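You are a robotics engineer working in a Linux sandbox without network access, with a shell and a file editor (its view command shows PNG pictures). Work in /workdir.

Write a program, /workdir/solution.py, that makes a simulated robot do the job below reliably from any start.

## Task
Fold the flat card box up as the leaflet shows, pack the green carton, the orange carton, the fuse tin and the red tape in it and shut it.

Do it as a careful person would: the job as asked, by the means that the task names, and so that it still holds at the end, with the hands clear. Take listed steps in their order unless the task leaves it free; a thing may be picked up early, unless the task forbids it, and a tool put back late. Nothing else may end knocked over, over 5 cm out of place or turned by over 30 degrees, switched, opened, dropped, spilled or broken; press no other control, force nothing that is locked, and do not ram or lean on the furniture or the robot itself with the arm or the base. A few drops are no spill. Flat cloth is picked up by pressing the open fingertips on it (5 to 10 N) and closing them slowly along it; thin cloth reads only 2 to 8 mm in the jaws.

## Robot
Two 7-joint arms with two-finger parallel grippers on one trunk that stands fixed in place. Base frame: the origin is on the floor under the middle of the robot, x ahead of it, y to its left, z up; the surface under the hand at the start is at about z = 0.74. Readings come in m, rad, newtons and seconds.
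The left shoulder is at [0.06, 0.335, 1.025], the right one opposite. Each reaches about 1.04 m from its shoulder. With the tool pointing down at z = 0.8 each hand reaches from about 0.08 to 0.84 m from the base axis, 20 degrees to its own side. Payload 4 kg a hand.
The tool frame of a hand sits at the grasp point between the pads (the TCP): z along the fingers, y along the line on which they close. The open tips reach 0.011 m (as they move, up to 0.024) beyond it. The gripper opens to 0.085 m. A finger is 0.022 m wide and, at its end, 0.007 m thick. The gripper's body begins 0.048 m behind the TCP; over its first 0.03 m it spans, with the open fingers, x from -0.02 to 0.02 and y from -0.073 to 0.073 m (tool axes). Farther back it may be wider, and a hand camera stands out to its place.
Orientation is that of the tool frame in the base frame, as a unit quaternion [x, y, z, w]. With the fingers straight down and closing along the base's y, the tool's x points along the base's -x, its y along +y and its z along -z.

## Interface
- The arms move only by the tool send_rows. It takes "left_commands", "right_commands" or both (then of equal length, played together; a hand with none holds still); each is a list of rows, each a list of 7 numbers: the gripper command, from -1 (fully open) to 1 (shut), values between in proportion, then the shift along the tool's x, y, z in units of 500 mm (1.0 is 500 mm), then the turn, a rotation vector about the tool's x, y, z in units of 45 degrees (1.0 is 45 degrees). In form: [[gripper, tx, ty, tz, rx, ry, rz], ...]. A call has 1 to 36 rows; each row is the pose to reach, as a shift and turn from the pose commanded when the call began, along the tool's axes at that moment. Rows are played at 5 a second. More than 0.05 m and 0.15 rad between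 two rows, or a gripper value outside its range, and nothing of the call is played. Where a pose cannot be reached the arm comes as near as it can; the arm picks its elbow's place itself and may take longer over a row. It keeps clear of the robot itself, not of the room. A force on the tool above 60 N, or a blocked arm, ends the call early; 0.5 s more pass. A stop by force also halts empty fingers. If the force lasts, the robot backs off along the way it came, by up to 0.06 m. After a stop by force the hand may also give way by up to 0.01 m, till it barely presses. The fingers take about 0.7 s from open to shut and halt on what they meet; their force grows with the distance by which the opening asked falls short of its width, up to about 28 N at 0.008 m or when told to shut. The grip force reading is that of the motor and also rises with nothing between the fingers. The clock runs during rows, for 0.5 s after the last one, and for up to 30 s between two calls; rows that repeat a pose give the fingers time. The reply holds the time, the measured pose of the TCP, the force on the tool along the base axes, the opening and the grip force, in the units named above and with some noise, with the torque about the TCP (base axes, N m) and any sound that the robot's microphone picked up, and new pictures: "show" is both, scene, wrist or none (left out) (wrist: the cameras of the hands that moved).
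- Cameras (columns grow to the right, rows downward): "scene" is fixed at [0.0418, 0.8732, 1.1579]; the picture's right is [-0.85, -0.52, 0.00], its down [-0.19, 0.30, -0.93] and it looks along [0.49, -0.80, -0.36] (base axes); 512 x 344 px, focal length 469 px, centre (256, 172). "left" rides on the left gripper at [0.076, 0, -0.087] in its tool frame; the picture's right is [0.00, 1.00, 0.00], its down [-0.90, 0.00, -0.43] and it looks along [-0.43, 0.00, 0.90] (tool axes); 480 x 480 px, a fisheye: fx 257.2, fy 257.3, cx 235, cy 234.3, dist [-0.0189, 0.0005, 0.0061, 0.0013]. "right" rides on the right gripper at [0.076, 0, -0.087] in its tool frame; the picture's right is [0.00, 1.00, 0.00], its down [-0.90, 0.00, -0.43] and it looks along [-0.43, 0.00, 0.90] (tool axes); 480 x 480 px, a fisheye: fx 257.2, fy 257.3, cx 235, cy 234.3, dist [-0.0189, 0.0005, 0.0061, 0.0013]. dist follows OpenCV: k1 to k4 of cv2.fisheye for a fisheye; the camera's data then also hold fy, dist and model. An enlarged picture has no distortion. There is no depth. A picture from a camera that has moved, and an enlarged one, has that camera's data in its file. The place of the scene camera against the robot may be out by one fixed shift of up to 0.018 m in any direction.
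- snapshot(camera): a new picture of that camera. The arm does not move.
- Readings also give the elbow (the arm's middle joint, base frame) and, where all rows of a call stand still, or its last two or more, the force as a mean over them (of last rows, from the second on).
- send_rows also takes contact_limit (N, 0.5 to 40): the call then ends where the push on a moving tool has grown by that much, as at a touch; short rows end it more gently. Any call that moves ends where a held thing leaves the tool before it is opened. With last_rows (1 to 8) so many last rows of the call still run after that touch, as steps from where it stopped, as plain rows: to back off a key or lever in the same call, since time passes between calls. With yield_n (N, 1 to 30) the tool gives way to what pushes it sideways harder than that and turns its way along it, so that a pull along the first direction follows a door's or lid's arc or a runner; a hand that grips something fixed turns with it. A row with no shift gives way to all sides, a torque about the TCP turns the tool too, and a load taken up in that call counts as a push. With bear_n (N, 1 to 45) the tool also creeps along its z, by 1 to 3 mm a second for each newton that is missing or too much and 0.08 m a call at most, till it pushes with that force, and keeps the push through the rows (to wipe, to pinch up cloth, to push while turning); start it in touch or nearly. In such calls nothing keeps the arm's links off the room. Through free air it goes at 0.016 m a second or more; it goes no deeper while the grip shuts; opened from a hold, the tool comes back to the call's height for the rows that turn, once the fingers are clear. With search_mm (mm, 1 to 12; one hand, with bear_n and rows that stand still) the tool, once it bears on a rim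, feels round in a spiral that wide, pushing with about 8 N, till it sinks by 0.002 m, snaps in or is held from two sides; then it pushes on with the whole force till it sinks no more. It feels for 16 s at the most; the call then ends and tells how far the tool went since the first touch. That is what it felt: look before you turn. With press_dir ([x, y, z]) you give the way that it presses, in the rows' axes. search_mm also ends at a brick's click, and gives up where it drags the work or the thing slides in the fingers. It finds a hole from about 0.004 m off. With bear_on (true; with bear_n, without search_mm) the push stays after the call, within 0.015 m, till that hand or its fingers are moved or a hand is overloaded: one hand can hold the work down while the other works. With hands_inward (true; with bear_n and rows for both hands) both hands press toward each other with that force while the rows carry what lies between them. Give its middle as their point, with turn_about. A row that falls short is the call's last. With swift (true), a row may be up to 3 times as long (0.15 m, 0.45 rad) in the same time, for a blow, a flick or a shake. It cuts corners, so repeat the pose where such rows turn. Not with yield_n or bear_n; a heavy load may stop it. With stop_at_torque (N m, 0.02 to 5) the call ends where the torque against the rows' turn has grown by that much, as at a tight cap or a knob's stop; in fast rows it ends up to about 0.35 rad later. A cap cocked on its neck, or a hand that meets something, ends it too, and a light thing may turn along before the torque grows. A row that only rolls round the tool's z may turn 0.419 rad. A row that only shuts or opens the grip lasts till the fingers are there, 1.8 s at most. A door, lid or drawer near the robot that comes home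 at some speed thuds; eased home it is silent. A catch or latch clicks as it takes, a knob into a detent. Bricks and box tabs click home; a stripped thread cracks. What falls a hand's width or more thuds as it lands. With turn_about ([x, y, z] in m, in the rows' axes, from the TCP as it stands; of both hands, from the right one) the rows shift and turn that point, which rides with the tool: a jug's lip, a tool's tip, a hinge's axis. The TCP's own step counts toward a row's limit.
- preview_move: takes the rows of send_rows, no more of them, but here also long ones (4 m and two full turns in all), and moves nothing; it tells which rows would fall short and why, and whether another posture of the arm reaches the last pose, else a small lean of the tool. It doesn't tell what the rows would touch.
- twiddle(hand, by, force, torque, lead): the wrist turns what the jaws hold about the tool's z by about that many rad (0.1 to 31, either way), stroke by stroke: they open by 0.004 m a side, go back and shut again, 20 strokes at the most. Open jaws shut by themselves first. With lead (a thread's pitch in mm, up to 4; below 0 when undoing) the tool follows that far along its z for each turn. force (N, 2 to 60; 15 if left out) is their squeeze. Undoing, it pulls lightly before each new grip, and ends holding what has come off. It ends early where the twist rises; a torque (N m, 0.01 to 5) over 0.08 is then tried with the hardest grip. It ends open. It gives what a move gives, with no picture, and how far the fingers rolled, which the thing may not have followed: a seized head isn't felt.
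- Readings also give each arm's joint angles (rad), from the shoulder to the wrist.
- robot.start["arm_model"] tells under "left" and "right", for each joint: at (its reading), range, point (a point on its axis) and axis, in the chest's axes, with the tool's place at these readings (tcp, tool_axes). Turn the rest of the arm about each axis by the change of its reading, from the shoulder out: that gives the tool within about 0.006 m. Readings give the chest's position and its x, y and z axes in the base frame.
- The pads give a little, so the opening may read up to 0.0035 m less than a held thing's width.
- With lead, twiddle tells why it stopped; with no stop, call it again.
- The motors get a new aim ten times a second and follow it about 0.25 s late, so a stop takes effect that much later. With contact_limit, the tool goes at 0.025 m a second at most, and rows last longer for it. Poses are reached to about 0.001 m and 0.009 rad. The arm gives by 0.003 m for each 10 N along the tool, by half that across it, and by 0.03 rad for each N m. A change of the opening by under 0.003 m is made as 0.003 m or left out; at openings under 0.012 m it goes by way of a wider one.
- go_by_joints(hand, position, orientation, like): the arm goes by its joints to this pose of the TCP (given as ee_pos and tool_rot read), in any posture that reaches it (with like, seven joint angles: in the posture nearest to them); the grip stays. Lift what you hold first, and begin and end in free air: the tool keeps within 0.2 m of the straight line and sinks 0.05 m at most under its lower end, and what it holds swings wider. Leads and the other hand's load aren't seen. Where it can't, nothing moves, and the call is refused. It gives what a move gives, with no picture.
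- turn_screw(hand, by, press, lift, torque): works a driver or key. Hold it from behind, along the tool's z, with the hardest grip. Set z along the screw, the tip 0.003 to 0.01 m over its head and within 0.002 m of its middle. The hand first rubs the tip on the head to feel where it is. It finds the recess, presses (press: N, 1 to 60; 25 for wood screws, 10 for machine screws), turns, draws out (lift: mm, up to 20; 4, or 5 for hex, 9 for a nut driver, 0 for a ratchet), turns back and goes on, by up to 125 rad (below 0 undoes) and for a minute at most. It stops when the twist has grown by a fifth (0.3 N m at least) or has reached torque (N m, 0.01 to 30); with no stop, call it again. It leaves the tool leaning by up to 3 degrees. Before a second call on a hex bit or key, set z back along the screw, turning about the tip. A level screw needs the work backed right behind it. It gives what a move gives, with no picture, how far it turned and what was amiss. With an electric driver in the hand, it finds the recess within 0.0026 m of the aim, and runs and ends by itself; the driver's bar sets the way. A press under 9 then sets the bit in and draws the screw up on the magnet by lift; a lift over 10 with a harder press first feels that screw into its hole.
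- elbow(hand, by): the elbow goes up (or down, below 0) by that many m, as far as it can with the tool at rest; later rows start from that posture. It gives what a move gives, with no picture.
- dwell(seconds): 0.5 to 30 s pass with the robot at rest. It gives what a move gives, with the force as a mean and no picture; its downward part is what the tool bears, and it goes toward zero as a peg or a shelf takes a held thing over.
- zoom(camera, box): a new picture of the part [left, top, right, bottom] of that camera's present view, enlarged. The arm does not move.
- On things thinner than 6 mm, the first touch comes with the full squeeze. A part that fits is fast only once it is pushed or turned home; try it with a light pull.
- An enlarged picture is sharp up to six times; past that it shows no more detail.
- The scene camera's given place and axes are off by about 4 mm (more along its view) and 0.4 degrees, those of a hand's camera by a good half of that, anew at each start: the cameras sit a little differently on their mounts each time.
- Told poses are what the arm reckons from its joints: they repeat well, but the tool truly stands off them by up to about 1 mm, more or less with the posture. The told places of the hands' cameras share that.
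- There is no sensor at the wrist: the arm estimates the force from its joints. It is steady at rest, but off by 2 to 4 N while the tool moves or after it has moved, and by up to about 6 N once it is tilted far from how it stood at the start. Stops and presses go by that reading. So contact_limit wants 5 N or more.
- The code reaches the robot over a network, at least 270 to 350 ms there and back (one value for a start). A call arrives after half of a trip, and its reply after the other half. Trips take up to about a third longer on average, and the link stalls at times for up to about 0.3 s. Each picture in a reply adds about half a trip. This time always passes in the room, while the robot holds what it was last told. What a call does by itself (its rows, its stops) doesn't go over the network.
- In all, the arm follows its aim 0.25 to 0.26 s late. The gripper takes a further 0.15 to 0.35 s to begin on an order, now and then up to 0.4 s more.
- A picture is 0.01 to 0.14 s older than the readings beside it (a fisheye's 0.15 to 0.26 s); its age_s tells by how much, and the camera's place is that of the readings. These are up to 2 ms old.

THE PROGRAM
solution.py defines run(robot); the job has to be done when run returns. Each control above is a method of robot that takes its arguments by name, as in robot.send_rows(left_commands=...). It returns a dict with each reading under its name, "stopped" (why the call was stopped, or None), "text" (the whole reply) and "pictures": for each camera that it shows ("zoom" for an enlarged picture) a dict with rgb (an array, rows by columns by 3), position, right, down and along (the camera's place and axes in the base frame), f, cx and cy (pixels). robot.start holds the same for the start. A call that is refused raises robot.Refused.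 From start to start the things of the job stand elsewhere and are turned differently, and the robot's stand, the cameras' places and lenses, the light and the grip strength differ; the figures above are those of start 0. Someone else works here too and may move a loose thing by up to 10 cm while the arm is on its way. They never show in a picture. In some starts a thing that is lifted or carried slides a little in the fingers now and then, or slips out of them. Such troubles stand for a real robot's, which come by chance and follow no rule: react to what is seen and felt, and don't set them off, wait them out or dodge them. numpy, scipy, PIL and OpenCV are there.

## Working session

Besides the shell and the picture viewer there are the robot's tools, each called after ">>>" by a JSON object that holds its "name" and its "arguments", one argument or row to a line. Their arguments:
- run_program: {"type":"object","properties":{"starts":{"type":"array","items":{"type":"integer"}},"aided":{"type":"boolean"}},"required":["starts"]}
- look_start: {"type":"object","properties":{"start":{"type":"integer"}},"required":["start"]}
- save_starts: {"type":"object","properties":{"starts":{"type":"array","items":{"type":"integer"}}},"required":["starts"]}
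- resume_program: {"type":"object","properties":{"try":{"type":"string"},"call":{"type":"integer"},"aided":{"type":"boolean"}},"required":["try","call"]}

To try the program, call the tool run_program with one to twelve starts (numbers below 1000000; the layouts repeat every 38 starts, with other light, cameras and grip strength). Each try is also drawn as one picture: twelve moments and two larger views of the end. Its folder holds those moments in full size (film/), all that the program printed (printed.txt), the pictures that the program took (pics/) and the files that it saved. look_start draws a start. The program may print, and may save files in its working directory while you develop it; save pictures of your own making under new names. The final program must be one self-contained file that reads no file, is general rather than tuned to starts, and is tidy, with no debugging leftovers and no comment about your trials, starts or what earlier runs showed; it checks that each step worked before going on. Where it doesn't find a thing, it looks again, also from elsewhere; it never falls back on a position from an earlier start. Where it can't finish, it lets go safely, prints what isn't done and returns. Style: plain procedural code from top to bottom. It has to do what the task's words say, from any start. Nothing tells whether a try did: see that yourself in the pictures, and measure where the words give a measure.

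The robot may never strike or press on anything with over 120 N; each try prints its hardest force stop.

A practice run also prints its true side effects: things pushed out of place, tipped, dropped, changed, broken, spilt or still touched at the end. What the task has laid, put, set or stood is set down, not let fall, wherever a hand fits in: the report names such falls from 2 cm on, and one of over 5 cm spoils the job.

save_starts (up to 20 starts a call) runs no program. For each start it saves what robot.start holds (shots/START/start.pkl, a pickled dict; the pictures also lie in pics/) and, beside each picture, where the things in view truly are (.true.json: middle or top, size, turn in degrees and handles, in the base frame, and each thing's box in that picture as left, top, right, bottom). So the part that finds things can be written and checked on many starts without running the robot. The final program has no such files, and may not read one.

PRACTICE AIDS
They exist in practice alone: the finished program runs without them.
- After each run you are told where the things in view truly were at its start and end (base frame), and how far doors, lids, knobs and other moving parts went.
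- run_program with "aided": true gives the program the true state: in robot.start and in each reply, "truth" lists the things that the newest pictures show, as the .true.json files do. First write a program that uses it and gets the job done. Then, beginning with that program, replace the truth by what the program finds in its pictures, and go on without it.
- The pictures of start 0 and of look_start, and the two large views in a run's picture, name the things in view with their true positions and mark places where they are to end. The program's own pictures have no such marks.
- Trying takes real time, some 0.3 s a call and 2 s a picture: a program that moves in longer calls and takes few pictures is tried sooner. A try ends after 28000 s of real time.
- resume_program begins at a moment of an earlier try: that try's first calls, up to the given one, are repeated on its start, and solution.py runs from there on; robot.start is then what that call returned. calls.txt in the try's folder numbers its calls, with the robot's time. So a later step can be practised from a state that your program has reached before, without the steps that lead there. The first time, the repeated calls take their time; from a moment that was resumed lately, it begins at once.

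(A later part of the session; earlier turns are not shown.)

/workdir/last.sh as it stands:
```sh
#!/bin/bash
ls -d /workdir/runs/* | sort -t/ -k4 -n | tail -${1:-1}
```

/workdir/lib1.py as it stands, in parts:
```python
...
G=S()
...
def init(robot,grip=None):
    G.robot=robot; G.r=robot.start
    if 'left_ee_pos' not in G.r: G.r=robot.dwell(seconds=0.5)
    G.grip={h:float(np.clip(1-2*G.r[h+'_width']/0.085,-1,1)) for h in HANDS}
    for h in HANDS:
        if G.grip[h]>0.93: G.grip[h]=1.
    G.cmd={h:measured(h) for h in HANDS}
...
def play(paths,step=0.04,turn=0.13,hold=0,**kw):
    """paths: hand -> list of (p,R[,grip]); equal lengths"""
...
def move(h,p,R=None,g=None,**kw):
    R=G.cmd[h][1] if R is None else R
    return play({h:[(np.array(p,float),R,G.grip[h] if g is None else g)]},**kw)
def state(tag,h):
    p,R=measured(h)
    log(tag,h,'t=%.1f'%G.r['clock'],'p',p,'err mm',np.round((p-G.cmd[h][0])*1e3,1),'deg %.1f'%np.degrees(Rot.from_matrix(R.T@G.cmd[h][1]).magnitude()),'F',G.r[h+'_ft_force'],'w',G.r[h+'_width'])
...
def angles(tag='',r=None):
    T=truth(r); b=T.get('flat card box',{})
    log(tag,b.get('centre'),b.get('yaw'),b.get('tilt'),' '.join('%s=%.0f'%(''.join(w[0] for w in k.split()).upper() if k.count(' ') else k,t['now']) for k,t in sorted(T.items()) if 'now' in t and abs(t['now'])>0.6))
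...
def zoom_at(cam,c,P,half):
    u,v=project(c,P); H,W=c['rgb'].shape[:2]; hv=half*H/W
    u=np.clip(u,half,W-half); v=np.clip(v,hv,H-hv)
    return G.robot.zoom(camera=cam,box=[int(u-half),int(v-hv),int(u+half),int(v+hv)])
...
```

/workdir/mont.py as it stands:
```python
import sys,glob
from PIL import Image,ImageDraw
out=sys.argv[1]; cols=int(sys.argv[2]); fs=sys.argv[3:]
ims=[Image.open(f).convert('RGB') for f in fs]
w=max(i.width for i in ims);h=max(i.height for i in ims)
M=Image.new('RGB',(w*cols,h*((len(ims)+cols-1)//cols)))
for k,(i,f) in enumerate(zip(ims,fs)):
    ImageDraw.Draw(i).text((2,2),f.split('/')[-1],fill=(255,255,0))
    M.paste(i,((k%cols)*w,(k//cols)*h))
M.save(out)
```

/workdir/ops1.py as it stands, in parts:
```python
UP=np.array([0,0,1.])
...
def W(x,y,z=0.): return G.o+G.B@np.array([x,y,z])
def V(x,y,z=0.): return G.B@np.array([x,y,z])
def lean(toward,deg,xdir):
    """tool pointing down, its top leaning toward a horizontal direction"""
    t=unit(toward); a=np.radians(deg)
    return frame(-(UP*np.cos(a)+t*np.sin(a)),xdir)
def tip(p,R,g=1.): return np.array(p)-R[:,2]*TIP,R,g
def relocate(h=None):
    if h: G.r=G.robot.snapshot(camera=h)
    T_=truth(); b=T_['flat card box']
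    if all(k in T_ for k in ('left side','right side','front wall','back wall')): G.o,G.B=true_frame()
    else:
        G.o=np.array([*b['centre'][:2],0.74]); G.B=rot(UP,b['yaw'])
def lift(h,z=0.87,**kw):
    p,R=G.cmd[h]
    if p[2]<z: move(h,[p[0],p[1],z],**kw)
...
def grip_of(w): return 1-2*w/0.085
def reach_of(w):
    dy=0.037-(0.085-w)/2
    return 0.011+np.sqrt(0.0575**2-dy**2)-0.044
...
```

>>> {"name": "resume_program", "arguments": {
  "try": "runs/012_start8",
  "call": 45,
  "aided": true
}}

```text
start 8: the program ran to its end; ended at 183 s after 24 calls; force stops 0; side effects: spares is still touched; picture: runs/015_start8/film.png
truly, at the start (base frame, m): flat card box middle [0.524, 0.063, 0.741], turned -93.0 degrees; green carton middle [0.407, -0.323, 0.765], turned -88.0 degrees; flat card box inside top [0.525, 0.063, 0.743], turned -93.0 degrees; orange carton middle [0.323, -0.325, 0.763], turned -88.0 degrees; fuse tin middle [0.404, -0.206, 0.761], turned -178.0 degrees; red tape middle [0.32, -0.208, 0.76], turned -178.0 degrees; flat card box inner wall middle [0.368, 0.07, 0.741], turned to 0.0 degrees (shut 90.0, open 0.0); flat card box wall top middle [0.393, 0.069, 0.741], turned to -0.0 degrees (shut 90.0, open 0.0); flat card box front wall middle [0.419, 0.068, 0.741], turned to -0.0 degrees (shut 90.0, open 0.0); flat card box right front ear middle [0.411, -0.051, 0.741], turned to -0.0 degrees (shut 90.0, open 0.0); small goods board middle [0.363, -0.262, 0.745], turned -178.0 degrees; flat card box left front ear middle [0.422, 0.187, 0.741], turned to -0.0 degrees (shut 90.0, open 0.0); flat card box right side middle [0.518, -0.056, 0.741], turned to 0.0 degrees (shut 90.0, open 0.0); flat card box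 left side middle [0.529, 0.182, 0.741], turned to 0.0 degrees (shut 90.0, open 0.0); flat card box back wall middle [0.628, 0.058, 0.741], turned to -0.0 degrees (shut 90.0, open 0.0); flat card box right back ear middle [0.622, -0.06, 0.741], turned to 0.0 degrees (shut 90.0, open 0.0)
truly, at the end (base frame, m): flat card box middle [0.532, 0.06, 0.741], turned -90.0 degrees; green carton middle [0.407, -0.323, 0.765], turned -88.0 degrees; flat card box inside top [0.534, 0.06, 0.743], turned -90.0 degrees; orange carton middle [0.323, -0.325, 0.763], turned -88.0 degrees; fuse tin middle [0.404, -0.206, 0.761], turned -178.0 degrees; red tape middle [0.32, -0.208, 0.76], turned -178.0 degrees; flat card box left back ear middle [0.616, 0.139, 0.77], turned to 77.1 degrees (shut 90.0, open 0.0); flat card box left side middle [0.533, 0.163, 0.763], turned to 73.5 degrees (shut 90.0, open 0.0); flat card box back wall middle [0.636, 0.06, 0.742], turned to 0.0 degrees (shut 90.0, open 0.0); flat card box left front ear middle [0.45, 0.136, 0.771], turned to 81.8 degrees (shut 90.0, open 0.0); flat card box right front ear middle [0.447, -0.016, 0.771], turned to 76.6 degrees (shut 90.0, open 0.0); flat card box front wall middle [0.428, 0.061, 0.742], turned to 1.1 degrees (shut 90.0, open 0.0); flat card box right back ear middle [0.614, -0.019, 0.77], turned to 81.1 degrees (shut 90.0, open 0.0); flat card box inner wall middle [0.381, 0.061, 0.758], turned to 5.8 degrees (shut 90.0, open 0.0); flat card box wall top middle [0.402, 0.061, 0.744], turned to 26.8 degrees (shut 90.0, open 0.0); flat card box right side middle [0.531, -0.043, 0.763], turned to 73.3 degrees (shut 90.0, open 0.0)
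truly, parts that move: flat card box inner wall turns from 90 (shut) to 0 (open) degrees: 0 at the start, 0 to 18.2 on the way, 5.8 at the end; flat card box wall top turns from 90 (shut) to 0 (open) degrees: -0 at the start, -0 to 57 on the way, 26.8 at the end; flat card box front wall turns from 90 (shut) to 0 (open) degrees: -0 at the start, -0 to 1.1 on the way, 1.1 at the end; flat card box right front ear turns from 90 (shut) to 0 (open) degrees: -0 at the start, -0 to 76.6 on the way, 76.6 at the end; flat card box left front ear turns from 90 (shut) to 0 (open) degrees: -0 at the start, -0 to 81.8 on the way, 81.8 at the end; flat card box right side turns from 90 (shut) to 0 (open) degrees: 0 at the start, 0 to 73.3 on the way, 73.3 at the end; flat card box left side turns from 90 (shut) to 0 (open) degrees: 0 at the start, 0 to 73.5 on the way, 73.5 at the end; flat card box back wall turns from 90 (shut) to 0 (open) degrees: -0 at the start, -0 to -0 on the way, 0 at the end
```

```bash
cd /workdir && cat $(./last.sh)/log.txt; ls $(./last.sh)/pics/*.png
```

```text
hold left t=135.3 p [0.5693 0.0973 0.7668] err mm [0. 0. 0.] deg 0.0 F [-5.2, 4.1, 24.3] w 0.0
hold left t=136.9 p [0.569  0.0975 0.7666] err mm [0. 0. 0.] deg 0.0 F [0.8, -0.5, 25.0] w 0.0
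   stopped stopped in row 6 (right hand): the force on the tool changed by as much as 
push right t=146.9 p [0.3958 0.0605 0.7546] err mm [-4.5 -0.1 -0.7] deg 0.5 F [-7.0, -0.6, 3.6] w 0.0853
z0 0.0007 edge 0.0459 f 7.3993 off 0.0093
pried right t=152.5 p [0.4318 0.0603 0.7998] err mm [-3.5 -0.1  5.7] deg 0.9 F [-7.8, -2.6, 11.3] w 0.0855
 [0.532, 0.06, 0.741] -90.0 0 IW=18 LBE=77 LFE=82 LS=74 RBE=81 RFE=77 RS=73 WT=57
set [0.532, 0.06, 0.741] -90.0 0 IW=6 LBE=77 LFE=82 LS=74 RBE=81 RFE=77 RS=73 WT=27
up right t=165.0 p [0.4598 0.0608 0.8409] err mm [-0.5 -0.1  0.1] deg 0.3 F [0.8, -0.1, -0.3] w 0.0
 [0.532, 0.06, 0.741] -90.0 0 FW=1 IW=6 LBE=77 LFE=82 LS=74 RBE=81 RFE=77 RS=73 WT=27
rolled right t=168.4 p [0.4669 0.061  0.8155] err mm [0.2 0.1 0.3] deg 0.3 F [0.3, -0.4, 0.3] w 0.0351
 [0.532, 0.06, 0.741] -90.0 0 FW=1 IW=6 LBE=77 LFE=82 LS=74 RBE=81 RFE=77 RS=73 WT=27
down right t=172.0 p [0.4662 0.0613 0.7757] err mm [0.4 0.4 0.3] deg 0.4 F [-2.0, 0.2, 0.9] w 0.0323
 [0.532, 0.06, 0.741] -90.0 0 FW=1 IW=6 LBE=77 LFE=82 LS=74 RBE=81 RFE=77 RS=73 WT=27
squeeze right t=175.0 p [0.4562 0.0608 0.7733] err mm [ 0.4 -0.1  0.8] deg 0.5 F [-0.2, 0.4, -0.6] w 0.0127
 [0.532, 0.06, 0.741] -90.0 0 FW=1 IW=6 LBE=77 LFE=82 LS=74 RBE=81 RFE=77 RS=73 WT=27
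pinch right t=177.7 p [0.4539 0.0611 0.7723] err mm [ 0.2  0.2 -0.2] deg 0.5 F [-0.2, 0.4, -1.1] w 0.0
 [0.532, 0.06, 0.741] -90.0 0 FW=1 IW=6 LBE=77 LFE=82 LS=74 RBE=81 RFE=77 RS=73 WT=27
set [0.532, 0.06, 0.741] -90.0 0 FW=1 IW=6 LBE=77 LFE=82 LS=74 RBE=81 RFE=77 RS=73 WT=27
/workdir/runs/015_start8/pics/064_left.png
/workdir/runs/015_start8/pics/066_left.png
/workdir/runs/015_start8/pics/075_left.png
/workdir/runs/015_start8/pics/081_right.png
/workdir/runs/015_start8/pics/083_right.png
/workdir/runs/015_start8/pics/085_right.png
/workdir/runs/015_start8/pics/085_scene.png
/workdir/runs/015_start8/pics/086_right.png
/workdir/runs/015_start8/pics/086_scene.png
/workdir/runs/015_start8/pics/087_right.png
/workdir/runs/015_start8/pics/087_scene.png
/workdir/runs/015_start8/pics/088_right.png
/workdir/runs/015_start8/pics/088_scene.png
/workdir/runs/015_start8/pics/089_right.png
/workdir/runs/015_start8/pics/089_scene.png
/workdir/runs/015_start8/pics/091_right.png
/workdir/runs/015_start8/pics/091_scene.png
/workdir/runs/015_start8/pics/092_zoom.png
```

```bash
cd /workdir && cat $(./last.sh)/calls.txt | tail -28 | cut -c1-150 && cat >> ops1.py <<'EOF'
def chain(th,rho):
    dirn=lambda a: np.array([-np.cos(np.radians(a)),np.sin(np.radians(a))])
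    return np.array([0,T/2])+dirn(th)*0.045+dirn(th+rho*0.6)*0.006+dirn(th+rho)*0.0455
def roll2(h,x0=0.0,rho0=33):
    X,Y=V(1,0),V(0,1)
    def lead(y,z,tilt,w=0.):
        """outer tip corner of the finger on the box side at (y,z) from the front crease"""
        R=lean(-Y,tilt,X); fwd=R[:,1]*np.sign(R[:,1]@Y)
        return W(x0,y-0.0815,z)-fwd*(w/2+0.0065)-R[:,2]*reach_of(w),R,grip_of(w)
    def jaws(yi,w,z): return lead(yi+0.0065,z,0,w)
    def step(tag,pts,**k):
        play({h:pts},hold=1,show='wrist',**k); state(tag,h); angles()
    down=np.array([np.sin(np.radians(20)),-np.cos(np.radians(20))])
    e=chain(0,rho0)+down*0.013
    play({h:[lead(e[0]-0.02,0.06,20),lead(e[0]-0.02,e[1],20)]})
    pts=[lead(*(chain(t,rho0+t*0.55)+down*0.013),20) for t in np.linspace(0,40,6)]
    step('lift',pts,step=0.012)
    step('mid',[lead(-0.022,0.045,20),lead(-0.012,0.036,20)],step=0.008)
    step('up',[lead(-0.001,0.036,20)],step=0.008)
    step('top',[lead(-0.001,0.046,20),lead(0.006,0.052,15),lead(0.018,0.052,8)],step=0.006)
    step('over',[jaws(0.024,0,0.049)],step=0.006)
    step('open',[jaws(0.024,w,0.049) for w in np.linspace(0.013,0.052,4)])
    step('c2',[jaws(0.024,0.052,0.034)],step=0.005)
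    step('c3',[jaws(0.025,w,0.033) for w in (0.046,0.04,0.034,0.028)],step=0.005)
    step('c4',[jaws(0.022,0.024,0.012)],step=0.005)
    step('c5',[jaws(0.017,0.019,0.011),jaws(0.012,0.014,0.010)],step=0.005)
    p=jaws(0.0073,0.0087,0.009)
    step('c6',[p[:2]+(1.,)]*5)
    play({h:[p[:2]+(grip_of(0.03),)]},hold=4)
    lift(h,0.86,show='both'); angles('set')
EOF
cat > prog.py <<'EOF'
def run(robot):
    init(robot)
    sc=pickle.load(open('/workdir/shots/8/start.pkl','rb'))['pictures']['scene']
    relocate('right')
    roll2('right')
    zoom_at('scene',sc,W(0,0,0.02),100)
EOF
cat lib1.py ops1.py prog.py > solution.py
```

```text
42 113.2 s send_rows
43 115.8 s send_rows
44 120.3 s send_rows
45 123.0 s send_rows
46 124.5 s dwell
47 124.9 s snapshot
48 126.1 s send_rows
49 127.5 s send_rows
50 131.0 s send_rows
51 132.8 s send_rows
52 135.3 s send_rows
53 136.9 s send_rows
54 137.3 s snapshot
55 140.5 s send_rows
56 142.6 s send_rows
57 144.7 s send_rows
58 146.9 s send_rows
59 152.5 s send_rows
60 155.8 s send_rows
61 158.9 s send_rows
62 165.0 s send_rows
63 168.4 s send_rows
64 172.0 s send_rows
65 175.0 s send_rows
66 177.7 s send_rows
67 180.3 s send_rows
68 181.9 s send_rows
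69 182.6 s zoom
```

>>> {"name": "resume_program", "arguments": {
  "try": "runs/015_start8",
  "call": 60,
  "aided": true
}}

```text
start 8: the program ran to its end; ended at 189 s after 16 calls; force stops 0; side effects: spares is still touched; picture: runs/016_start8/film.png
truly, at the start (base frame, m): flat card box middle [0.524, 0.063, 0.741], turned -93.0 degrees; green carton middle [0.407, -0.323, 0.765], turned -88.0 degrees; flat card box inside top [0.525, 0.063, 0.743], turned -93.0 degrees; orange carton middle [0.323, -0.325, 0.763], turned -88.0 degrees; fuse tin middle [0.404, -0.206, 0.761], turned -178.0 degrees; red tape middle [0.32, -0.208, 0.76], turned -178.0 degrees; flat card box inner wall middle [0.368, 0.07, 0.741], turned to 0.0 degrees (shut 90.0, open 0.0); flat card box wall top middle [0.393, 0.069, 0.741], turned to -0.0 degrees (shut 90.0, open 0.0); flat card box front wall middle [0.419, 0.068, 0.741], turned to -0.0 degrees (shut 90.0, open 0.0); flat card box right front ear middle [0.411, -0.051, 0.741], turned to -0.0 degrees (shut 90.0, open 0.0); small goods board middle [0.363, -0.262, 0.745], turned -178.0 degrees; flat card box left front ear middle [0.422, 0.187, 0.741], turned to -0.0 degrees (shut 90.0, open 0.0); flat card box right side middle [0.518, -0.056, 0.741], turned to 0.0 degrees (shut 90.0, open 0.0); flat card box left side middle [0.529, 0.182, 0.741], turned to 0.0 degrees (shut 90.0, open 0.0); flat card box back wall middle [0.628, 0.058, 0.741], turned to -0.0 degrees (shut 90.0, open 0.0); flat card box right back ear middle [0.622, -0.06, 0.741], turned to 0.0 degrees (shut 90.0, open 0.0)
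truly, at the end (base frame, m): flat card box middle [0.532, 0.06, 0.741], turned -90.0 degrees; green carton middle [0.407, -0.323, 0.765], turned -88.0 degrees; flat card box inside top [0.534, 0.06, 0.743], turned -90.0 degrees; orange carton middle [0.323, -0.325, 0.763], turned -88.0 degrees; fuse tin middle [0.404, -0.206, 0.761], turned -178.0 degrees; red tape middle [0.32, -0.208, 0.76], turned -178.0 degrees; flat card box left back ear middle [0.616, 0.139, 0.77], turned to 77.1 degrees (shut 90.0, open 0.0); flat card box left side middle [0.533, 0.163, 0.763], turned to 73.5 degrees (shut 90.0, open 0.0); flat card box back wall middle [0.636, 0.06, 0.742], turned to 0.0 degrees (shut 90.0, open 0.0); flat card box inner wall middle [0.405, 0.061, 0.782], turned to 5.8 degrees (shut 90.0, open 0.0); flat card box wall top middle [0.407, 0.061, 0.757], turned to 65.3 degrees (shut 90.0, open 0.0); flat card box front wall middle [0.429, 0.061, 0.748], turned to 15.6 degrees (shut 90.0, open 0.0); flat card box left front ear middle [0.45, 0.136, 0.771], turned to 81.9 degrees (shut 90.0, open 0.0); flat card box right front ear middle [0.447, -0.016, 0.771], turned to 76.8 degrees (shut 90.0, open 0.0); flat card box right back ear middle [0.614, -0.019, 0.77], turned to 81.1 degrees (shut 90.0, open 0.0); flat card box right side middle [0.532, -0.043, 0.763], turned to 73.5 degrees (shut 90.0, open 0.0)
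truly, parts that move: flat card box inner wall turns from 90 (shut) to 0 (open) degrees: 0 at the start, 0 to 18.2 on the way, 5.8 at the end; flat card box wall top turns from 90 (shut) to 0 (open) degrees: -0 at the start, -0 to 121.9 on the way, 65.3 at the end; flat card box front wall turns from 90 (shut) to 0 (open) degrees: -0 at the start, -0 to 38.1 on the way, 15.6 at the end; flat card box right front ear turns from 90 (shut) to 0 (open) degrees: -0 at the start, -0 to 101 on the way, 76.8 at the end; flat card box left front ear turns from 90 (shut) to 0 (open) degrees: -0 at the start, -0 to 101 on the way, 81.9 at the end; flat card box right side turns from 90 (shut) to 0 (open) degrees: 0 at the start, 0 to 73.5 on the way, 73.5 at the end; flat card box left side turns from 90 (shut) to 0 (open) degrees: 0 at the start, 0 to 73.5 on the way, 73.5 at the end; flat card box back wall turns from 90 (shut) to 0 (open) degrees: -0 at the start, -0 to -0 on the way, 0 at the end
```

```bash
cd /workdir && cat $(./last.sh)/log.txt; ls $(./last.sh)/pics/*.png | tail -5
```

```text
lift right t=162.8 p [0.4093 0.0613 0.83  ] err mm [0.5 0.1 0.3] deg 0.1 F [-3.2, 0.6, 1.6] w 0.0
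 [0.532, 0.06, 0.741] -90.0 0 FW=38 IW=14 LBE=77 LFE=82 LS=74 RBE=81 RFE=77 RS=73 WT=54
mid right t=165.2 p [0.4246 0.0621 0.7981] err mm [-0.   1.   1.5] deg 0.1 F [-1.9, 0.6, 3.6] w 0.0
 [0.532, 0.06, 0.741] -90.0 0 FW=15 IW=15 LBE=77 LFE=87 LS=74 RBE=81 RFE=87 RS=74 WT=115
up right t=166.9 p [0.4344 0.0616 0.7972] err mm [-1.2  0.6  0.6] deg 0.2 F [-4.0, 0.6, 3.7] w 0.0
 [0.532, 0.06, 0.741] -90.0 0 FW=23 IW=14 LBE=77 LFE=101 LS=74 RBE=81 RFE=101 RS=74 WT=122
top right t=169.5 p [0.4597 0.0606 0.8148] err mm [ 0.5 -0.3 -0.3] deg 0.2 F [0.1, -1.5, -0.2] w 0.0
 [0.532, 0.06, 0.741] -90.0 0 FW=16 IW=6 LBE=77 LFE=82 LS=74 RBE=81 RFE=77 RS=74 WT=65
over right t=171.3 p [0.4754 0.0605 0.8134] err mm [ 0.4 -0.3  0.2] deg 0.2 F [-1.3, 0.5, 0.7] w 0.0
 [0.532, 0.06, 0.741] -90.0 0 FW=16 IW=6 LBE=77 LFE=82 LS=74 RBE=81 RFE=77 RS=74 WT=65
open right t=173.4 p [0.4495 0.0608 0.8095] err mm [ 0.5 -0.2 -0.2] deg 0.2 F [-0.7, 0.8, -0.7] w 0.0517
 [0.532, 0.06, 0.741] -90.0 0 FW=16 IW=6 LBE=77 LFE=82 LS=74 RBE=81 RFE=77 RS=74 WT=65
c2 right t=175.2 p [0.4488 0.0612 0.7948] err mm [-0.2  0.2  0.1] deg 0.2 F [-0.2, 0.7, 0.2] w 0.0517
 [0.532, 0.06, 0.741] -90.0 0 FW=16 IW=6 LBE=77 LFE=82 LS=74 RBE=81 RFE=77 RS=74 WT=65
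c3 right t=177.2 p [0.4621 0.0611 0.7969] err mm [0.1 0.2 0. ] deg 0.1 F [-0.8, 0.8, -0.1] w 0.0284
 [0.532, 0.06, 0.741] -90.0 0 FW=16 IW=6 LBE=77 LFE=82 LS=74 RBE=81 RFE=77 RS=74 WT=65
c4 right t=179.4 p [0.4607 0.0607 0.7757] err mm [-0.3 -0.2 -0.4] deg 0.1 F [-0.6, 0.3, 0.2] w 0.0244
 [0.532, 0.06, 0.741] -90.0 0 FW=16 IW=6 LBE=77 LFE=82 LS=74 RBE=81 RFE=77 RS=74 WT=65
c5 right t=181.0 p [0.4562 0.0611 0.7743] err mm [ 0.2  0.2 -0.2] deg 0.3 F [0.6, 0.4, 0.4] w 0.0144
 [0.532, 0.06, 0.741] -90.0 0 FW=16 IW=6 LBE=77 LFE=82 LS=74 RBE=81 RFE=77 RS=74 WT=65
c6 right t=183.3 p [0.4544 0.0614 0.7733] err mm [ 0.4  0.5 -0.2] deg 0.3 F [0.3, 0.5, 0.4] w 0.0
 [0.532, 0.06, 0.741] -90.0 0 FW=16 IW=6 LBE=77 LFE=82 LS=74 RBE=81 RFE=77 RS=74 WT=65
set [0.532, 0.06, 0.741] -90.0 0 FW=16 IW=6 LBE=77 LFE=82 LS=74 RBE=81 RFE=77 RS=74 WT=65
/workdir/runs/016_start8/pics/098_right.png
/workdir/runs/016_start8/pics/100_right.png
/workdir/runs/016_start8/pics/102_right.png
/workdir/runs/016_start8/pics/102_scene.png
/workdir/runs/016_start8/pics/103_zoom.png
```

```bash
cd /workdir && cat >> ops1.py <<'EOF'
def chain(th,rho,r=0.0455):
    dirn=lambda a: np.array([-np.cos(np.radians(a)),np.sin(np.radians(a))])
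    return np.array([0,T/2])+dirn(th)*0.045+dirn(th+min(rho*0.85,95))*0.006+dirn(th+rho)*r+dirn(th+rho-90)*T/2
def roll3(h,x0=0.0,rho0=33,w0=0.05):
    X,Y=V(1,0),V(0,1)
    def lead(y,z,tilt,w):
        R=lean(-Y,tilt,X); fwd=R[:,1]*np.sign(R[:,1]@Y)
        return W(x0,y-0.0815,z)-fwd*(w/2+0.0065)-R[:,2]*reach_of(w),R,grip_of(w)
    def jaws(yi,z,w): return lead(yi+0.0065,z,0,w)
    def step(tag,pts,show='wrist',**k):
        play({h:pts},hold=1,show=show,**k); state(tag,h); angles()
    down=np.array([0,-0.014])
    e=chain(0,rho0)+down
    play({h:[lead(e[0]-0.02,0.06,0,w0),lead(e[0]-0.02,e[1],0,w0)]})
    step('lift',[lead(*(chain(10*t,rho0+(80-rho0)*t)+down),0,w0) for t in np.linspace(0,1,6)],step=0.012)
    step('mid',[lead(*chain(10+40*t,80+6*t,0.0315),0,w0) for t in np.linspace(0,1,6)],step=0.008)
    step('up',[lead(*chain(50+42*t,86+6*t,0.0315),0,w0) for t in np.linspace(0,1,6)],step=0.008,show='both')
    r=0.025
    step('c2',[jaws(*chain(91,rho,r),w0) for rho in (95,105,115)],step=0.005)
    c=chain(91,115,r)
    step('c3',[jaws(*c,w) for w in np.linspace(w0,c[0]+0.002,5)],step=0.005,show='both')
    step('c4',[jaws(*chain(90,rho,r),chain(90,rho,r)[0]+0.002) for rho in (125,135,145,155)],step=0.005)
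    step('c5',[jaws(0.016,0.016,0.018),jaws(0.014,0.010,0.016)],step=0.005)
    p=jaws(0.0073,0.009,0.0087)
    step('c6',[p[:2]+(1.,)]*5)
    play({h:[p[:2]+(grip_of(0.03),)]},hold=4)
    lift(h,0.86,show='both'); angles('set')
EOF
sed -i 's/roll2/roll3/' prog.py; cat lib1.py ops1.py prog.py > solution.py
```

```text
(no output)
```

>>> {"name": "resume_program", "arguments": {
  "try": "runs/015_start8",
  "call": 60,
  "aided": true
}}

```text
start 8: the program ran to its end; ended at 187 s after 13 calls; force stops 0; side effects: spares is still touched; picture: runs/017_start8/film.png
truly, at the start (base frame, m): flat card box middle [0.524, 0.063, 0.741], turned -93.0 degrees; green carton middle [0.407, -0.323, 0.765], turned -88.0 degrees; flat card box inside top [0.525, 0.063, 0.743], turned -93.0 degrees; orange carton middle [0.323, -0.325, 0.763], turned -88.0 degrees; fuse tin middle [0.404, -0.206, 0.761], turned -178.0 degrees; red tape middle [0.32, -0.208, 0.76], turned -178.0 degrees; flat card box inner wall middle [0.368, 0.07, 0.741], turned to 0.0 degrees (shut 90.0, open 0.0); flat card box wall top middle [0.393, 0.069, 0.741], turned to -0.0 degrees (shut 90.0, open 0.0); flat card box front wall middle [0.419, 0.068, 0.741], turned to -0.0 degrees (shut 90.0, open 0.0); flat card box right front ear middle [0.411, -0.051, 0.741], turned to -0.0 degrees (shut 90.0, open 0.0); small goods board middle [0.363, -0.262, 0.745], turned -178.0 degrees; flat card box left front ear middle [0.422, 0.187, 0.741], turned to -0.0 degrees (shut 90.0, open 0.0); flat card box right side middle [0.518, -0.056, 0.741], turned to 0.0 degrees (shut 90.0, open 0.0); flat card box left side middle [0.529, 0.182, 0.741], turned to 0.0 degrees (shut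 90.0, open 0.0); flat card box back wall middle [0.628, 0.058, 0.741], turned to -0.0 degrees (shut 90.0, open 0.0); flat card box right back ear middle [0.622, -0.06, 0.741], turned to 0.0 degrees (shut 90.0, open 0.0)
truly, at the end (base frame, m): flat card box middle [0.532, 0.06, 0.741], turned -90.0 degrees; green carton middle [0.407, -0.323, 0.765], turned -88.0 degrees; flat card box inside top [0.534, 0.06, 0.743], turned -90.0 degrees; orange carton middle [0.323, -0.325, 0.763], turned -88.0 degrees; fuse tin middle [0.404, -0.206, 0.761], turned -178.0 degrees; red tape middle [0.32, -0.208, 0.76], turned -178.0 degrees; flat card box inner wall middle [0.447, 0.061, 0.81], turned to 4.7 degrees (shut 90.0, open 0.0); flat card box left back ear middle [0.616, 0.145, 0.773], turned to 77.0 degrees (shut 90.0, open 0.0); flat card box wall top middle [0.435, 0.061, 0.787], turned to 43.0 degrees (shut 90.0, open 0.0); flat card box back wall middle [0.636, 0.06, 0.742], turned to 0.0 degrees (shut 90.0, open 0.0); flat card box left side middle [0.533, 0.168, 0.761], turned to 61.3 degrees (shut 90.0, open 0.0); flat card box front wall middle [0.442, 0.061, 0.763], turned to 68.8 degrees (shut 90.0, open 0.0); flat card box left front ear middle [0.455, 0.143, 0.775], turned to 91.1 degrees (shut 90.0, open 0.0); flat card box right front ear middle [0.454, -0.022, 0.775], turned to 90.7 degrees (shut 90.0, open 0.0); flat card box right back ear middle [0.614, -0.026, 0.773], turned to 81.1 degrees (shut 90.0, open 0.0); flat card box right side middle [0.532, -0.047, 0.761], turned to 61.0 degrees (shut 90.0, open 0.0)
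truly, parts that move: flat card box inner wall turns from 90 (shut) to 0 (open) degrees: 0 at the start, 0 to 16.1 on the way, 4.7 at the end; flat card box wall top turns from 90 (shut) to 0 (open) degrees: -0 at the start, -0 to 77.2 on the way, 43 at the end; flat card box front wall turns from 90 (shut) to 0 (open) degrees: -0 at the start, -0 to 119.3 on the way, 68.8 at the end; flat card box right front ear turns from 90 (shut) to 0 (open) degrees: -0 at the start, -0 to 153.9 on the way, 90.7 at the end; flat card box left front ear turns from 90 (shut) to 0 (open) degrees: -0 at the start, -0 to 153.9 on the way, 91.1 at the end; flat card box right side turns from 90 (shut) to 0 (open) degrees: 0 at the start, 0 to 80.3 on the way, 61 at the end; flat card box left side turns from 90 (shut) to 0 (open) degrees: 0 at the start, 0 to 80.3 on the way, 61.3 at the end; flat card box back wall turns from 90 (shut) to 0 (open) degrees: -0 at the start, -0 to -0 on the way, 0 at the end
```

```bash
cd /workdir && cat $(./last.sh)/log.txt; ls $(./last.sh)/pics/*.png | grep -v right
```

```text
lift right t=160.7 p [0.3718 0.0614 0.8078] err mm [-0.8 -0.   0.2] deg 0.2 F [-2.4, 0.4, 1.3] w 0.0504
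 [0.532, 0.06, 0.741] -90.0 0 FW=10 IW=16 LBE=77 LFE=82 LS=74 RBE=81 RFE=77 RS=73 WT=67
mid right t=164.1 p [0.4155 0.0616 0.8252] err mm [-0.1  0.4  0.4] deg 0.1 F [-2.6, 2.7, 0.7] w 0.0504
 [0.532, 0.06, 0.741] -90.0 0 FW=46 IW=14 LBE=77 LFE=82 LS=74 RBE=81 RFE=77 RS=73 WT=70
up right t=167.6 p [0.4612 0.0612 0.8113] err mm [2.7 0.3 3.7] deg 0.5 F [-0.4, 1.3, 5.9] w 0.0528
 [0.532, 0.06, 0.741] -90.0 0 FW=75 IW=15 LBE=77 LFE=104 LS=75 RBE=81 RFE=104 RS=75 WT=72
c2 right t=170.3 p [0.4566 0.0611 0.8061] err mm [0.8 0.2 9. ] deg 0.1 F [-5.0, -2.5, 17.3] w 0.0536
 [0.532, 0.06, 0.741] -90.0 0 FW=66 IW=14 LBE=77 LFE=94 LS=76 RBE=81 RFE=94 RS=76 WT=77
c3 right t=172.5 p [0.4686 0.0612 0.8112] err mm [ 3.7  0.3 11.7] deg 0.5 F [-1.7, -2.3, 18.8] w 0.0336
 [0.532, 0.06, 0.741] -90.0 0 FW=93 IW=9 LBE=77 LFE=119 LS=80 RBE=81 RFE=119 RS=80 WT=67
c4 right t=175.5 p [0.4665 0.0611 0.8065] err mm [ 7.6  0.2 18.4] deg 0.8 F [0.2, -2.1, 29.4] w 0.0239
 [0.532, 0.06, 0.741] -90.0 0 FW=106 IW=4 LBE=77 LFE=150 LS=66 RBE=81 RFE=150 RS=66 WT=60
c5 right t=178.2 p [0.4718 0.0615 0.7948] err mm [14.8  0.6 20.4] deg 2.3 F [10.6, 0.8, 28.8] w 0.0211
 [0.532, 0.06, 0.741] -90.0 0 FW=119 IW=4 LBE=77 LFE=154 LS=48 RBE=81 RFE=154 RS=48 WT=61
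c6 right t=180.5 p [0.4711 0.0611 0.7952] err mm [17.1  0.2 21.7] deg 2.4 F [13.7, 1.4, 29.5] w 0.0216
 [0.532, 0.06, 0.741] -90.0 0 FW=118 IW=4 LBE=77 LFE=153 LS=48 RBE=81 RFE=153 RS=48 WT=62
set [0.532, 0.06, 0.741] -90.0 0 FW=69 IW=5 LBE=77 LFE=91 LS=61 RBE=81 RFE=91 RS=61 WT=43
/workdir/runs/017_start8/pics/091_scene.png
/workdir/runs/017_start8/pics/093_scene.png
/workdir/runs/017_start8/pics/099_scene.png
/workdir/runs/017_start8/pics/100_zoom.png
```

```bash
cd /workdir && d=$(./last.sh); ls $d/pics/*.png | xargs -n1 basename | tr '\n' ' '; python3 mont.py /tmp/m.png 3 $d/pics/091_scene.png $d/pics/093_scene.png $d/pics/100_zoom.png $d/pics/090_right.png $d/pics/091_right.png $d/pics/099_right.png
```

```text
085_right.png 086_right.png 088_right.png 090_right.png 091_right.png 091_scene.png 092_right.png 093_right.png 093_scene.png 094_right.png 095_right.png 096_right.png 099_right.png 099_scene.png 100_zoom.png 
```

View /tmp/m.png

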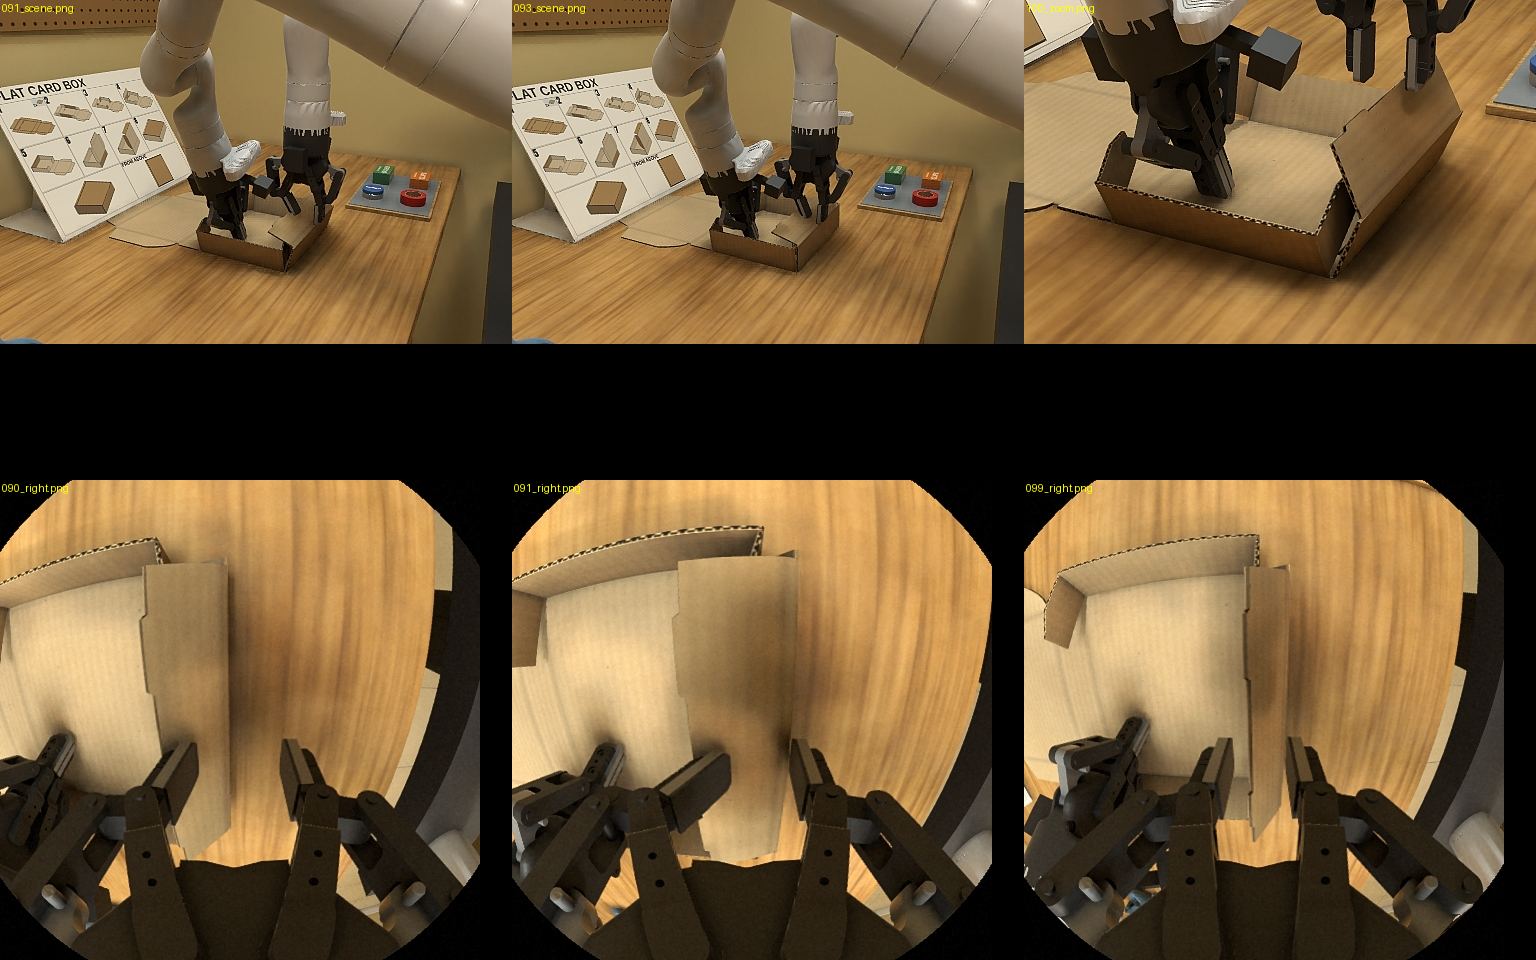

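```bash
cd /workdir
cat > prog.py <<'EOF'
def ear2(h,sx,sy,R,top=150,r=0.036,z=0.016,wait=0):
    C=W(sx*0.0965,sy*0.0785,z); pts=[]
    for a in np.radians(np.linspace(45,top,12)):
        e=V(-sx*np.sin(a),sy*np.cos(a)); n=V(sx*np.cos(a),sy*np.sin(a))
        sup=abs(n@R[:,0])*0.011+abs(n@R[:,1])*0.010+T/2
        pts.append(C+e*r+n*sup)
    play({h:[tip(pts[0]+UP*0.06,R),tip(pts[0],R)]})
    play({h:[tip(p,R) for p in pts]},step=0.012,hold=1,show='wrist'); state('ear',h); angles()
    if wait: G.r=G.robot.dwell(seconds=wait); state('waited',h)
    play({h:[tip(p,R) for p in pts[::-2]]+[tip(pts[0]+UP*0.06,R)]},step=0.02,show='wrist'); angles('set')
def run(robot):
    init(robot)
    G.r=robot.dwell(seconds=0.5); relocate('left')
    R=G.cmd['left'][1]
    for w in (0,0,0,5,25,0): ear2('left',-1,1,R,top=146,wait=w)
    G.r=robot.dwell(seconds=30); G.r=robot.snapshot(camera='left'); angles('later')
EOF
cat lib1.py ops1.py prog.py > solution.py
```

```text
(no output)
```

>>> {"name": "resume_program", "arguments": {
  "try": "runs/012_start8",
  "call": 45,
  "aided": true
}}

```text
start 8: the program ran to its end; ended at 237 s after 24 calls; force stops 0; side effects: spares is still touched; picture: runs/018_start8/film.png
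truly, at the start (base frame, m): flat card box middle [0.524, 0.063, 0.741], turned -93.0 degrees; green carton middle [0.407, -0.323, 0.765], turned -88.0 degrees; flat card box inside top [0.525, 0.063, 0.743], turned -93.0 degrees; orange carton middle [0.323, -0.325, 0.763], turned -88.0 degrees; fuse tin middle [0.404, -0.206, 0.761], turned -178.0 degrees; red tape middle [0.32, -0.208, 0.76], turned -178.0 degrees; flat card box inner wall middle [0.368, 0.07, 0.741], turned to 0.0 degrees (shut 90.0, open 0.0); flat card box wall top middle [0.393, 0.069, 0.741], turned to -0.0 degrees (shut 90.0, open 0.0); flat card box front wall middle [0.419, 0.068, 0.741], turned to -0.0 degrees (shut 90.0, open 0.0); flat card box right front ear middle [0.411, -0.051, 0.741], turned to -0.0 degrees (shut 90.0, open 0.0); small goods board middle [0.363, -0.262, 0.745], turned -178.0 degrees; flat card box left front ear middle [0.422, 0.187, 0.741], turned to -0.0 degrees (shut 90.0, open 0.0); flat card box right side middle [0.518, -0.056, 0.741], turned to 0.0 degrees (shut 90.0, open 0.0); flat card box left side middle [0.529, 0.182, 0.741], turned to 0.0 degrees (shut 90.0, open 0.0); flat card box back wall middle [0.628, 0.058, 0.741], turned to -0.0 degrees (shut 90.0, open 0.0); flat card box right back ear middle [0.622, -0.06, 0.741], turned to 0.0 degrees (shut 90.0, open 0.0)
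truly, at the end (base frame, m): flat card box middle [0.529, 0.061, 0.741], turned -90.0 degrees; green carton middle [0.407, -0.323, 0.765], turned -88.0 degrees; flat card box inside top [0.531, 0.061, 0.743], turned -90.0 degrees; orange carton middle [0.323, -0.325, 0.763], turned -88.0 degrees; fuse tin middle [0.404, -0.206, 0.761], turned -178.0 degrees; red tape middle [0.32, -0.208, 0.76], turned -178.0 degrees; flat card box right side middle [0.529, -0.042, 0.763], turned to 73.3 degrees (shut 90.0, open 0.0); flat card box left back ear middle [0.613, 0.144, 0.772], turned to 78.8 degrees (shut 90.0, open 0.0); flat card box right back ear middle [0.611, -0.019, 0.77], turned to 81.1 degrees (shut 90.0, open 0.0); flat card box right front ear middle [0.444, -0.015, 0.771], turned to 76.6 degrees (shut 90.0, open 0.0); flat card box back wall middle [0.634, 0.06, 0.741], turned to 0.0 degrees (shut 90.0, open 0.0); flat card box front wall middle [0.425, 0.061, 0.742], turned to 0.3 degrees (shut 90.0, open 0.0); flat card box left lid wing middle [0.736, 0.169, 0.742], turned to 0.0 degrees (shut 90.0, open 0.0); flat card box wall top middle [0.399, 0.061, 0.742], turned to -0.0 degrees (shut 90.0, open 0.0); flat card box left side middle [0.53, 0.167, 0.762], turned to 65.3 degrees (shut 90.0, open 0.0); flat card box left front ear middle [0.447, 0.141, 0.774], turned to 81.8 degrees (shut 90.0, open 0.0)
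truly, parts that move: flat card box inner wall turns from 90 (shut) to 0 (open) degrees: 0 at the start, 0 to 0 on the way, 0 at the end; flat card box wall top turns from 90 (shut) to 0 (open) degrees: -0 at the start, -0 to -0 on the way, -0 at the end; flat card box front wall turns from 90 (shut) to 0 (open) degrees: -0 at the start, -0 to 0.4 on the way, 0.3 at the end; flat card box right front ear turns from 90 (shut) to 0 (open) degrees: -0 at the start, -0 to 76.6 on the way, 76.6 at the end; flat card box left front ear turns from 90 (shut) to 0 (open) degrees: -0 at the start, -0 to 81.8 on the way, 81.8 at the end; flat card box right side turns from 90 (shut) to 0 (open) degrees: 0 at the start, 0 to 73.3 on the way, 73.3 at the end; flat card box left side turns from 90 (shut) to 0 (open) degrees: 0 at the start, 0 to 73.5 on the way, 65.3 at the end; flat card box back wall turns from 90 (shut) to 0 (open) degrees: -0 at the start, -0 to -0 on the way, 0 at the end
```

```bash
cd /workdir && cat $(./last.sh)/log.txt | grep -v '>'
```

```text
ear left t=129.9 p [0.5878 0.1275 0.7795] err mm [ 0.2 -0.9  0. ] deg 0.0 F [2.8, -1.5, -1.1] w 0.0
 [0.53, 0.06, 0.741] -90.0 0 LBE=139 LFE=82 LS=72 RBE=81 RFE=77 RS=73
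set [0.53, 0.06, 0.741] -90.0 0 LBE=78 LFE=82 LS=72 RBE=81 RFE=77 RS=73
ear left t=138.0 p [0.5883 0.1281 0.7792] err mm [ 0.7 -0.3 -0.3] deg 0.0 F [3.0, 0.5, -0.5] w 0.0
 [0.53, 0.06, 0.741] -90.0 0 LBE=138 LFE=82 LS=71 RBE=81 RFE=77 RS=73
set [0.53, 0.061, 0.741] -90.0 0 LBE=79 LFE=82 LS=70 RBE=81 RFE=77 RS=73
ear left t=146.3 p [0.5879 0.1282 0.779 ] err mm [ 0.3 -0.2 -0.5] deg 0.0 F [2.1, -0.1, -1.7] w 0.0
 [0.529, 0.06, 0.741] -90.0 0 LBE=138 LFE=82 LS=67 RBE=81 RFE=77 RS=73
set [0.529, 0.061, 0.741] -90.0 0 LBE=79 LFE=82 LS=67 RBE=81 RFE=77 RS=73
ear left t=154.5 p [0.5879 0.128  0.7792] err mm [ 0.3 -0.4 -0.3] deg 0.0 F [2.0, -0.3, -1.2] w 0.0
 [0.529, 0.061, 0.741] -90.0 0 LBE=138 LFE=82 LS=66 RBE=81 RFE=77 RS=73
waited left t=160.5 p [0.5879 0.1279 0.779 ] err mm [ 0.3 -0.5 -0.5] deg 0.0 F [2.1, 0.0, -1.2] w 0.0
set [0.529, 0.061, 0.741] -90.0 0 LBE=79 LFE=82 LS=66 RBE=81 RFE=77 RS=73
ear left t=168.4 p [0.5877 0.128  0.7789] err mm [ 0.1 -0.4 -0.6] deg 0.0 F [2.4, 1.7, -1.2] w 0.0
 [0.529, 0.061, 0.741] -90.0 0 LBE=138 LFE=82 LS=67 RBE=81 RFE=77 RS=73
waited left t=194.5 p [0.5878 0.128  0.779 ] err mm [ 0.2 -0.4 -0.5] deg 0.0 F [2.4, 1.6, -0.9] w 0.0
set [0.529, 0.061, 0.741] -90.0 0 LBE=79 LFE=82 LS=66 RBE=81 RFE=77 RS=73
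ear left t=202.5 p [0.5883 0.1282 0.7795] err mm [ 0.7 -0.2  0. ] deg 0.0 F [1.7, 1.6, -1.2] w 0.0
 [0.529, 0.061, 0.741] -90.0 0 LBE=137 LFE=82 LS=65 RBE=81 RFE=77 RS=73
set [0.529, 0.061, 0.741] -90.0 0 LBE=79 LFE=82 LS=65 RBE=81 RFE=77 RS=73
later [0.529, 0.061, 0.741] -90.0 0 LBE=79 LFE=82 LS=65 RBE=81 RFE=77 RS=73
```

```bash
cd /workdir && cat runs/012_start8/calls.txt | head -32 | tr '\n' ';'; cat > prog.py <<'EOF'
def run(robot):
    init(robot)
    h='left'
    relocate('left'); angles('start')
    R=G.cmd[h][1]
    for n in (10,20,28,36,44):
        move(h,G.cmd[h][0],hold=8,bear_n=n,bear_on=True,press_dir=list(R.T@-UP),show='wrist'); state('bear',h); angles()
    move(h,G.cmd[h][0]+UP*0.03+V(-0.005,0),step=0.01)
    move(h,G.cmd[h][0]+UP*0.04+V(-0.04,0),step=0.01,show='both'); angles('set')
EOF
cat lib1.py ops1.py prog.py > solution.py
```

```text
1 2.1 s send_rows;2 5.8 s send_rows;3 8.2 s send_rows;4 10.3 s send_rows;5 12.5 s send_rows;6 14.6 s send_rows;7 16.9 s send_rows;8 21.7 s send_rows;9 24.2 s send_rows;10 26.3 s send_rows;11 32.2 s send_rows;12 35.4 s send_rows;13 35.9 s zoom;14 37.5 s send_rows;15 39.3 s send_rows;16 40.6 s send_rows;17 42.8 s send_rows;18 45.3 s send_rows;19 47.4 s send_rows;20 48.9 s send_rows;21 51.2 s send_rows;22 53.5 s send_rows;23 58.3 s send_rows;24 60.8 s send_rows;25 63.6 s send_rows;26 69.4 s send_rows;27 72.7 s send_rows;28 73.2 s zoom;29 75.2 s send_rows;30 79.7 s send_rows;31 82.3 s send_rows;32 84.9 s send_rows;
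```

>>> {"name": "resume_program", "arguments": {
  "try": "runs/012_start8",
  "call": 11,
  "aided": true
}}

```text
start 8: the program ran to its end; ended at 51 s after 8 calls; force stops 0; side effects: spares is still touched; picture: runs/019_start8/film.png
truly, at the start (base frame, m): flat card box middle [0.524, 0.063, 0.741], turned -93.0 degrees; green carton middle [0.407, -0.323, 0.765], turned -88.0 degrees; flat card box inside top [0.525, 0.063, 0.743], turned -93.0 degrees; orange carton middle [0.323, -0.325, 0.763], turned -88.0 degrees; fuse tin middle [0.404, -0.206, 0.761], turned -178.0 degrees; red tape middle [0.32, -0.208, 0.76], turned -178.0 degrees; flat card box inner wall middle [0.368, 0.07, 0.741], turned to 0.0 degrees (shut 90.0, open 0.0); flat card box wall top middle [0.393, 0.069, 0.741], turned to -0.0 degrees (shut 90.0, open 0.0); flat card box front wall middle [0.419, 0.068, 0.741], turned to -0.0 degrees (shut 90.0, open 0.0); flat card box right front ear middle [0.411, -0.051, 0.741], turned to -0.0 degrees (shut 90.0, open 0.0); small goods board middle [0.363, -0.262, 0.745], turned -178.0 degrees; flat card box left front ear middle [0.422, 0.187, 0.741], turned to -0.0 degrees (shut 90.0, open 0.0); flat card box right side middle [0.518, -0.056, 0.741], turned to 0.0 degrees (shut 90.0, open 0.0); flat card box left side middle [0.529, 0.182, 0.741], turned to 0.0 degrees (shut 90.0, open 0.0); flat card box back wall middle [0.628, 0.058, 0.741], turned to -0.0 degrees (shut 90.0, open 0.0); flat card box right back ear middle [0.622, -0.06, 0.741], turned to 0.0 degrees (shut 90.0, open 0.0)
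truly, at the end (base frame, m): flat card box middle [0.526, 0.061, 0.741], turned -92.0 degrees; green carton middle [0.407, -0.323, 0.765], turned -88.0 degrees; flat card box inside top [0.528, 0.061, 0.743], turned -92.0 degrees; orange carton middle [0.323, -0.325, 0.763], turned -88.0 degrees; fuse tin middle [0.404, -0.206, 0.761], turned -178.0 degrees; red tape middle [0.32, -0.208, 0.76], turned -178.0 degrees; flat card box left side middle [0.53, 0.155, 0.764], turned to 96.6 degrees (shut 90.0, open 0.0); flat card box right side middle [0.521, -0.058, 0.742], turned to 0.0 degrees (shut 90.0, open 0.0); flat card box left front ear middle [0.432, 0.179, 0.766], turned to -44.9 degrees (shut 90.0, open 0.0); flat card box front wall middle [0.422, 0.066, 0.742], turned to 0.0 degrees (shut 90.0, open 0.0); flat card box back wall middle [0.63, 0.056, 0.742], turned to 0.0 degrees (shut 90.0, open 0.0); flat card box left back ear middle [0.627, 0.169, 0.766], turned to -44.9 degrees (shut 90.0, open 0.0); flat card box right back ear middle [0.624, -0.062, 0.742], turned to 0.0 degrees (shut 90.0, open 0.0); flat card box right front ear middle [0.414, -0.053, 0.742], turned to 0.0 degrees (shut 90.0, open 0.0); flat card box wall top middle [0.396, 0.067, 0.742], turned to -0.0 degrees (shut 90.0, open 0.0); flat card box inner wall middle [0.37, 0.068, 0.742], turned to -0.0 degrees (shut 90.0, open 0.0)
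truly, parts that move: flat card box inner wall turns from 90 (shut) to 0 (open) degrees: 0 at the start, 0 to 0 on the way, -0 at the end; flat card box wall top turns from 90 (shut) to 0 (open) degrees: -0 at the start, -0 to -0 on the way, -0 at the end; flat card box front wall turns from 90 (shut) to 0 (open) degrees: -0 at the start, -0 to -0 on the way, 0 at the end; flat card box right front ear turns from 90 (shut) to 0 (open) degrees: -0 at the start, -0 to -0 on the way, 0 at the end; flat card box left front ear turns from 90 (shut) to 0 (open) degrees: -0 at the start, -78.9 to -0 on the way, -44.9 at the end; flat card box right side turns from 90 (shut) to 0 (open) degrees: 0 at the start, 0 to 0 on the way, 0 at the end; flat card box left side turns from 90 (shut) to 0 (open) degrees: 0 at the start, 0 to 161.8 on the way, 96.6 at the end; flat card box back wall turns from 90 (shut) to 0 (open) degrees: -0 at the start, -0 to -0 on the way, 0 at the end
```

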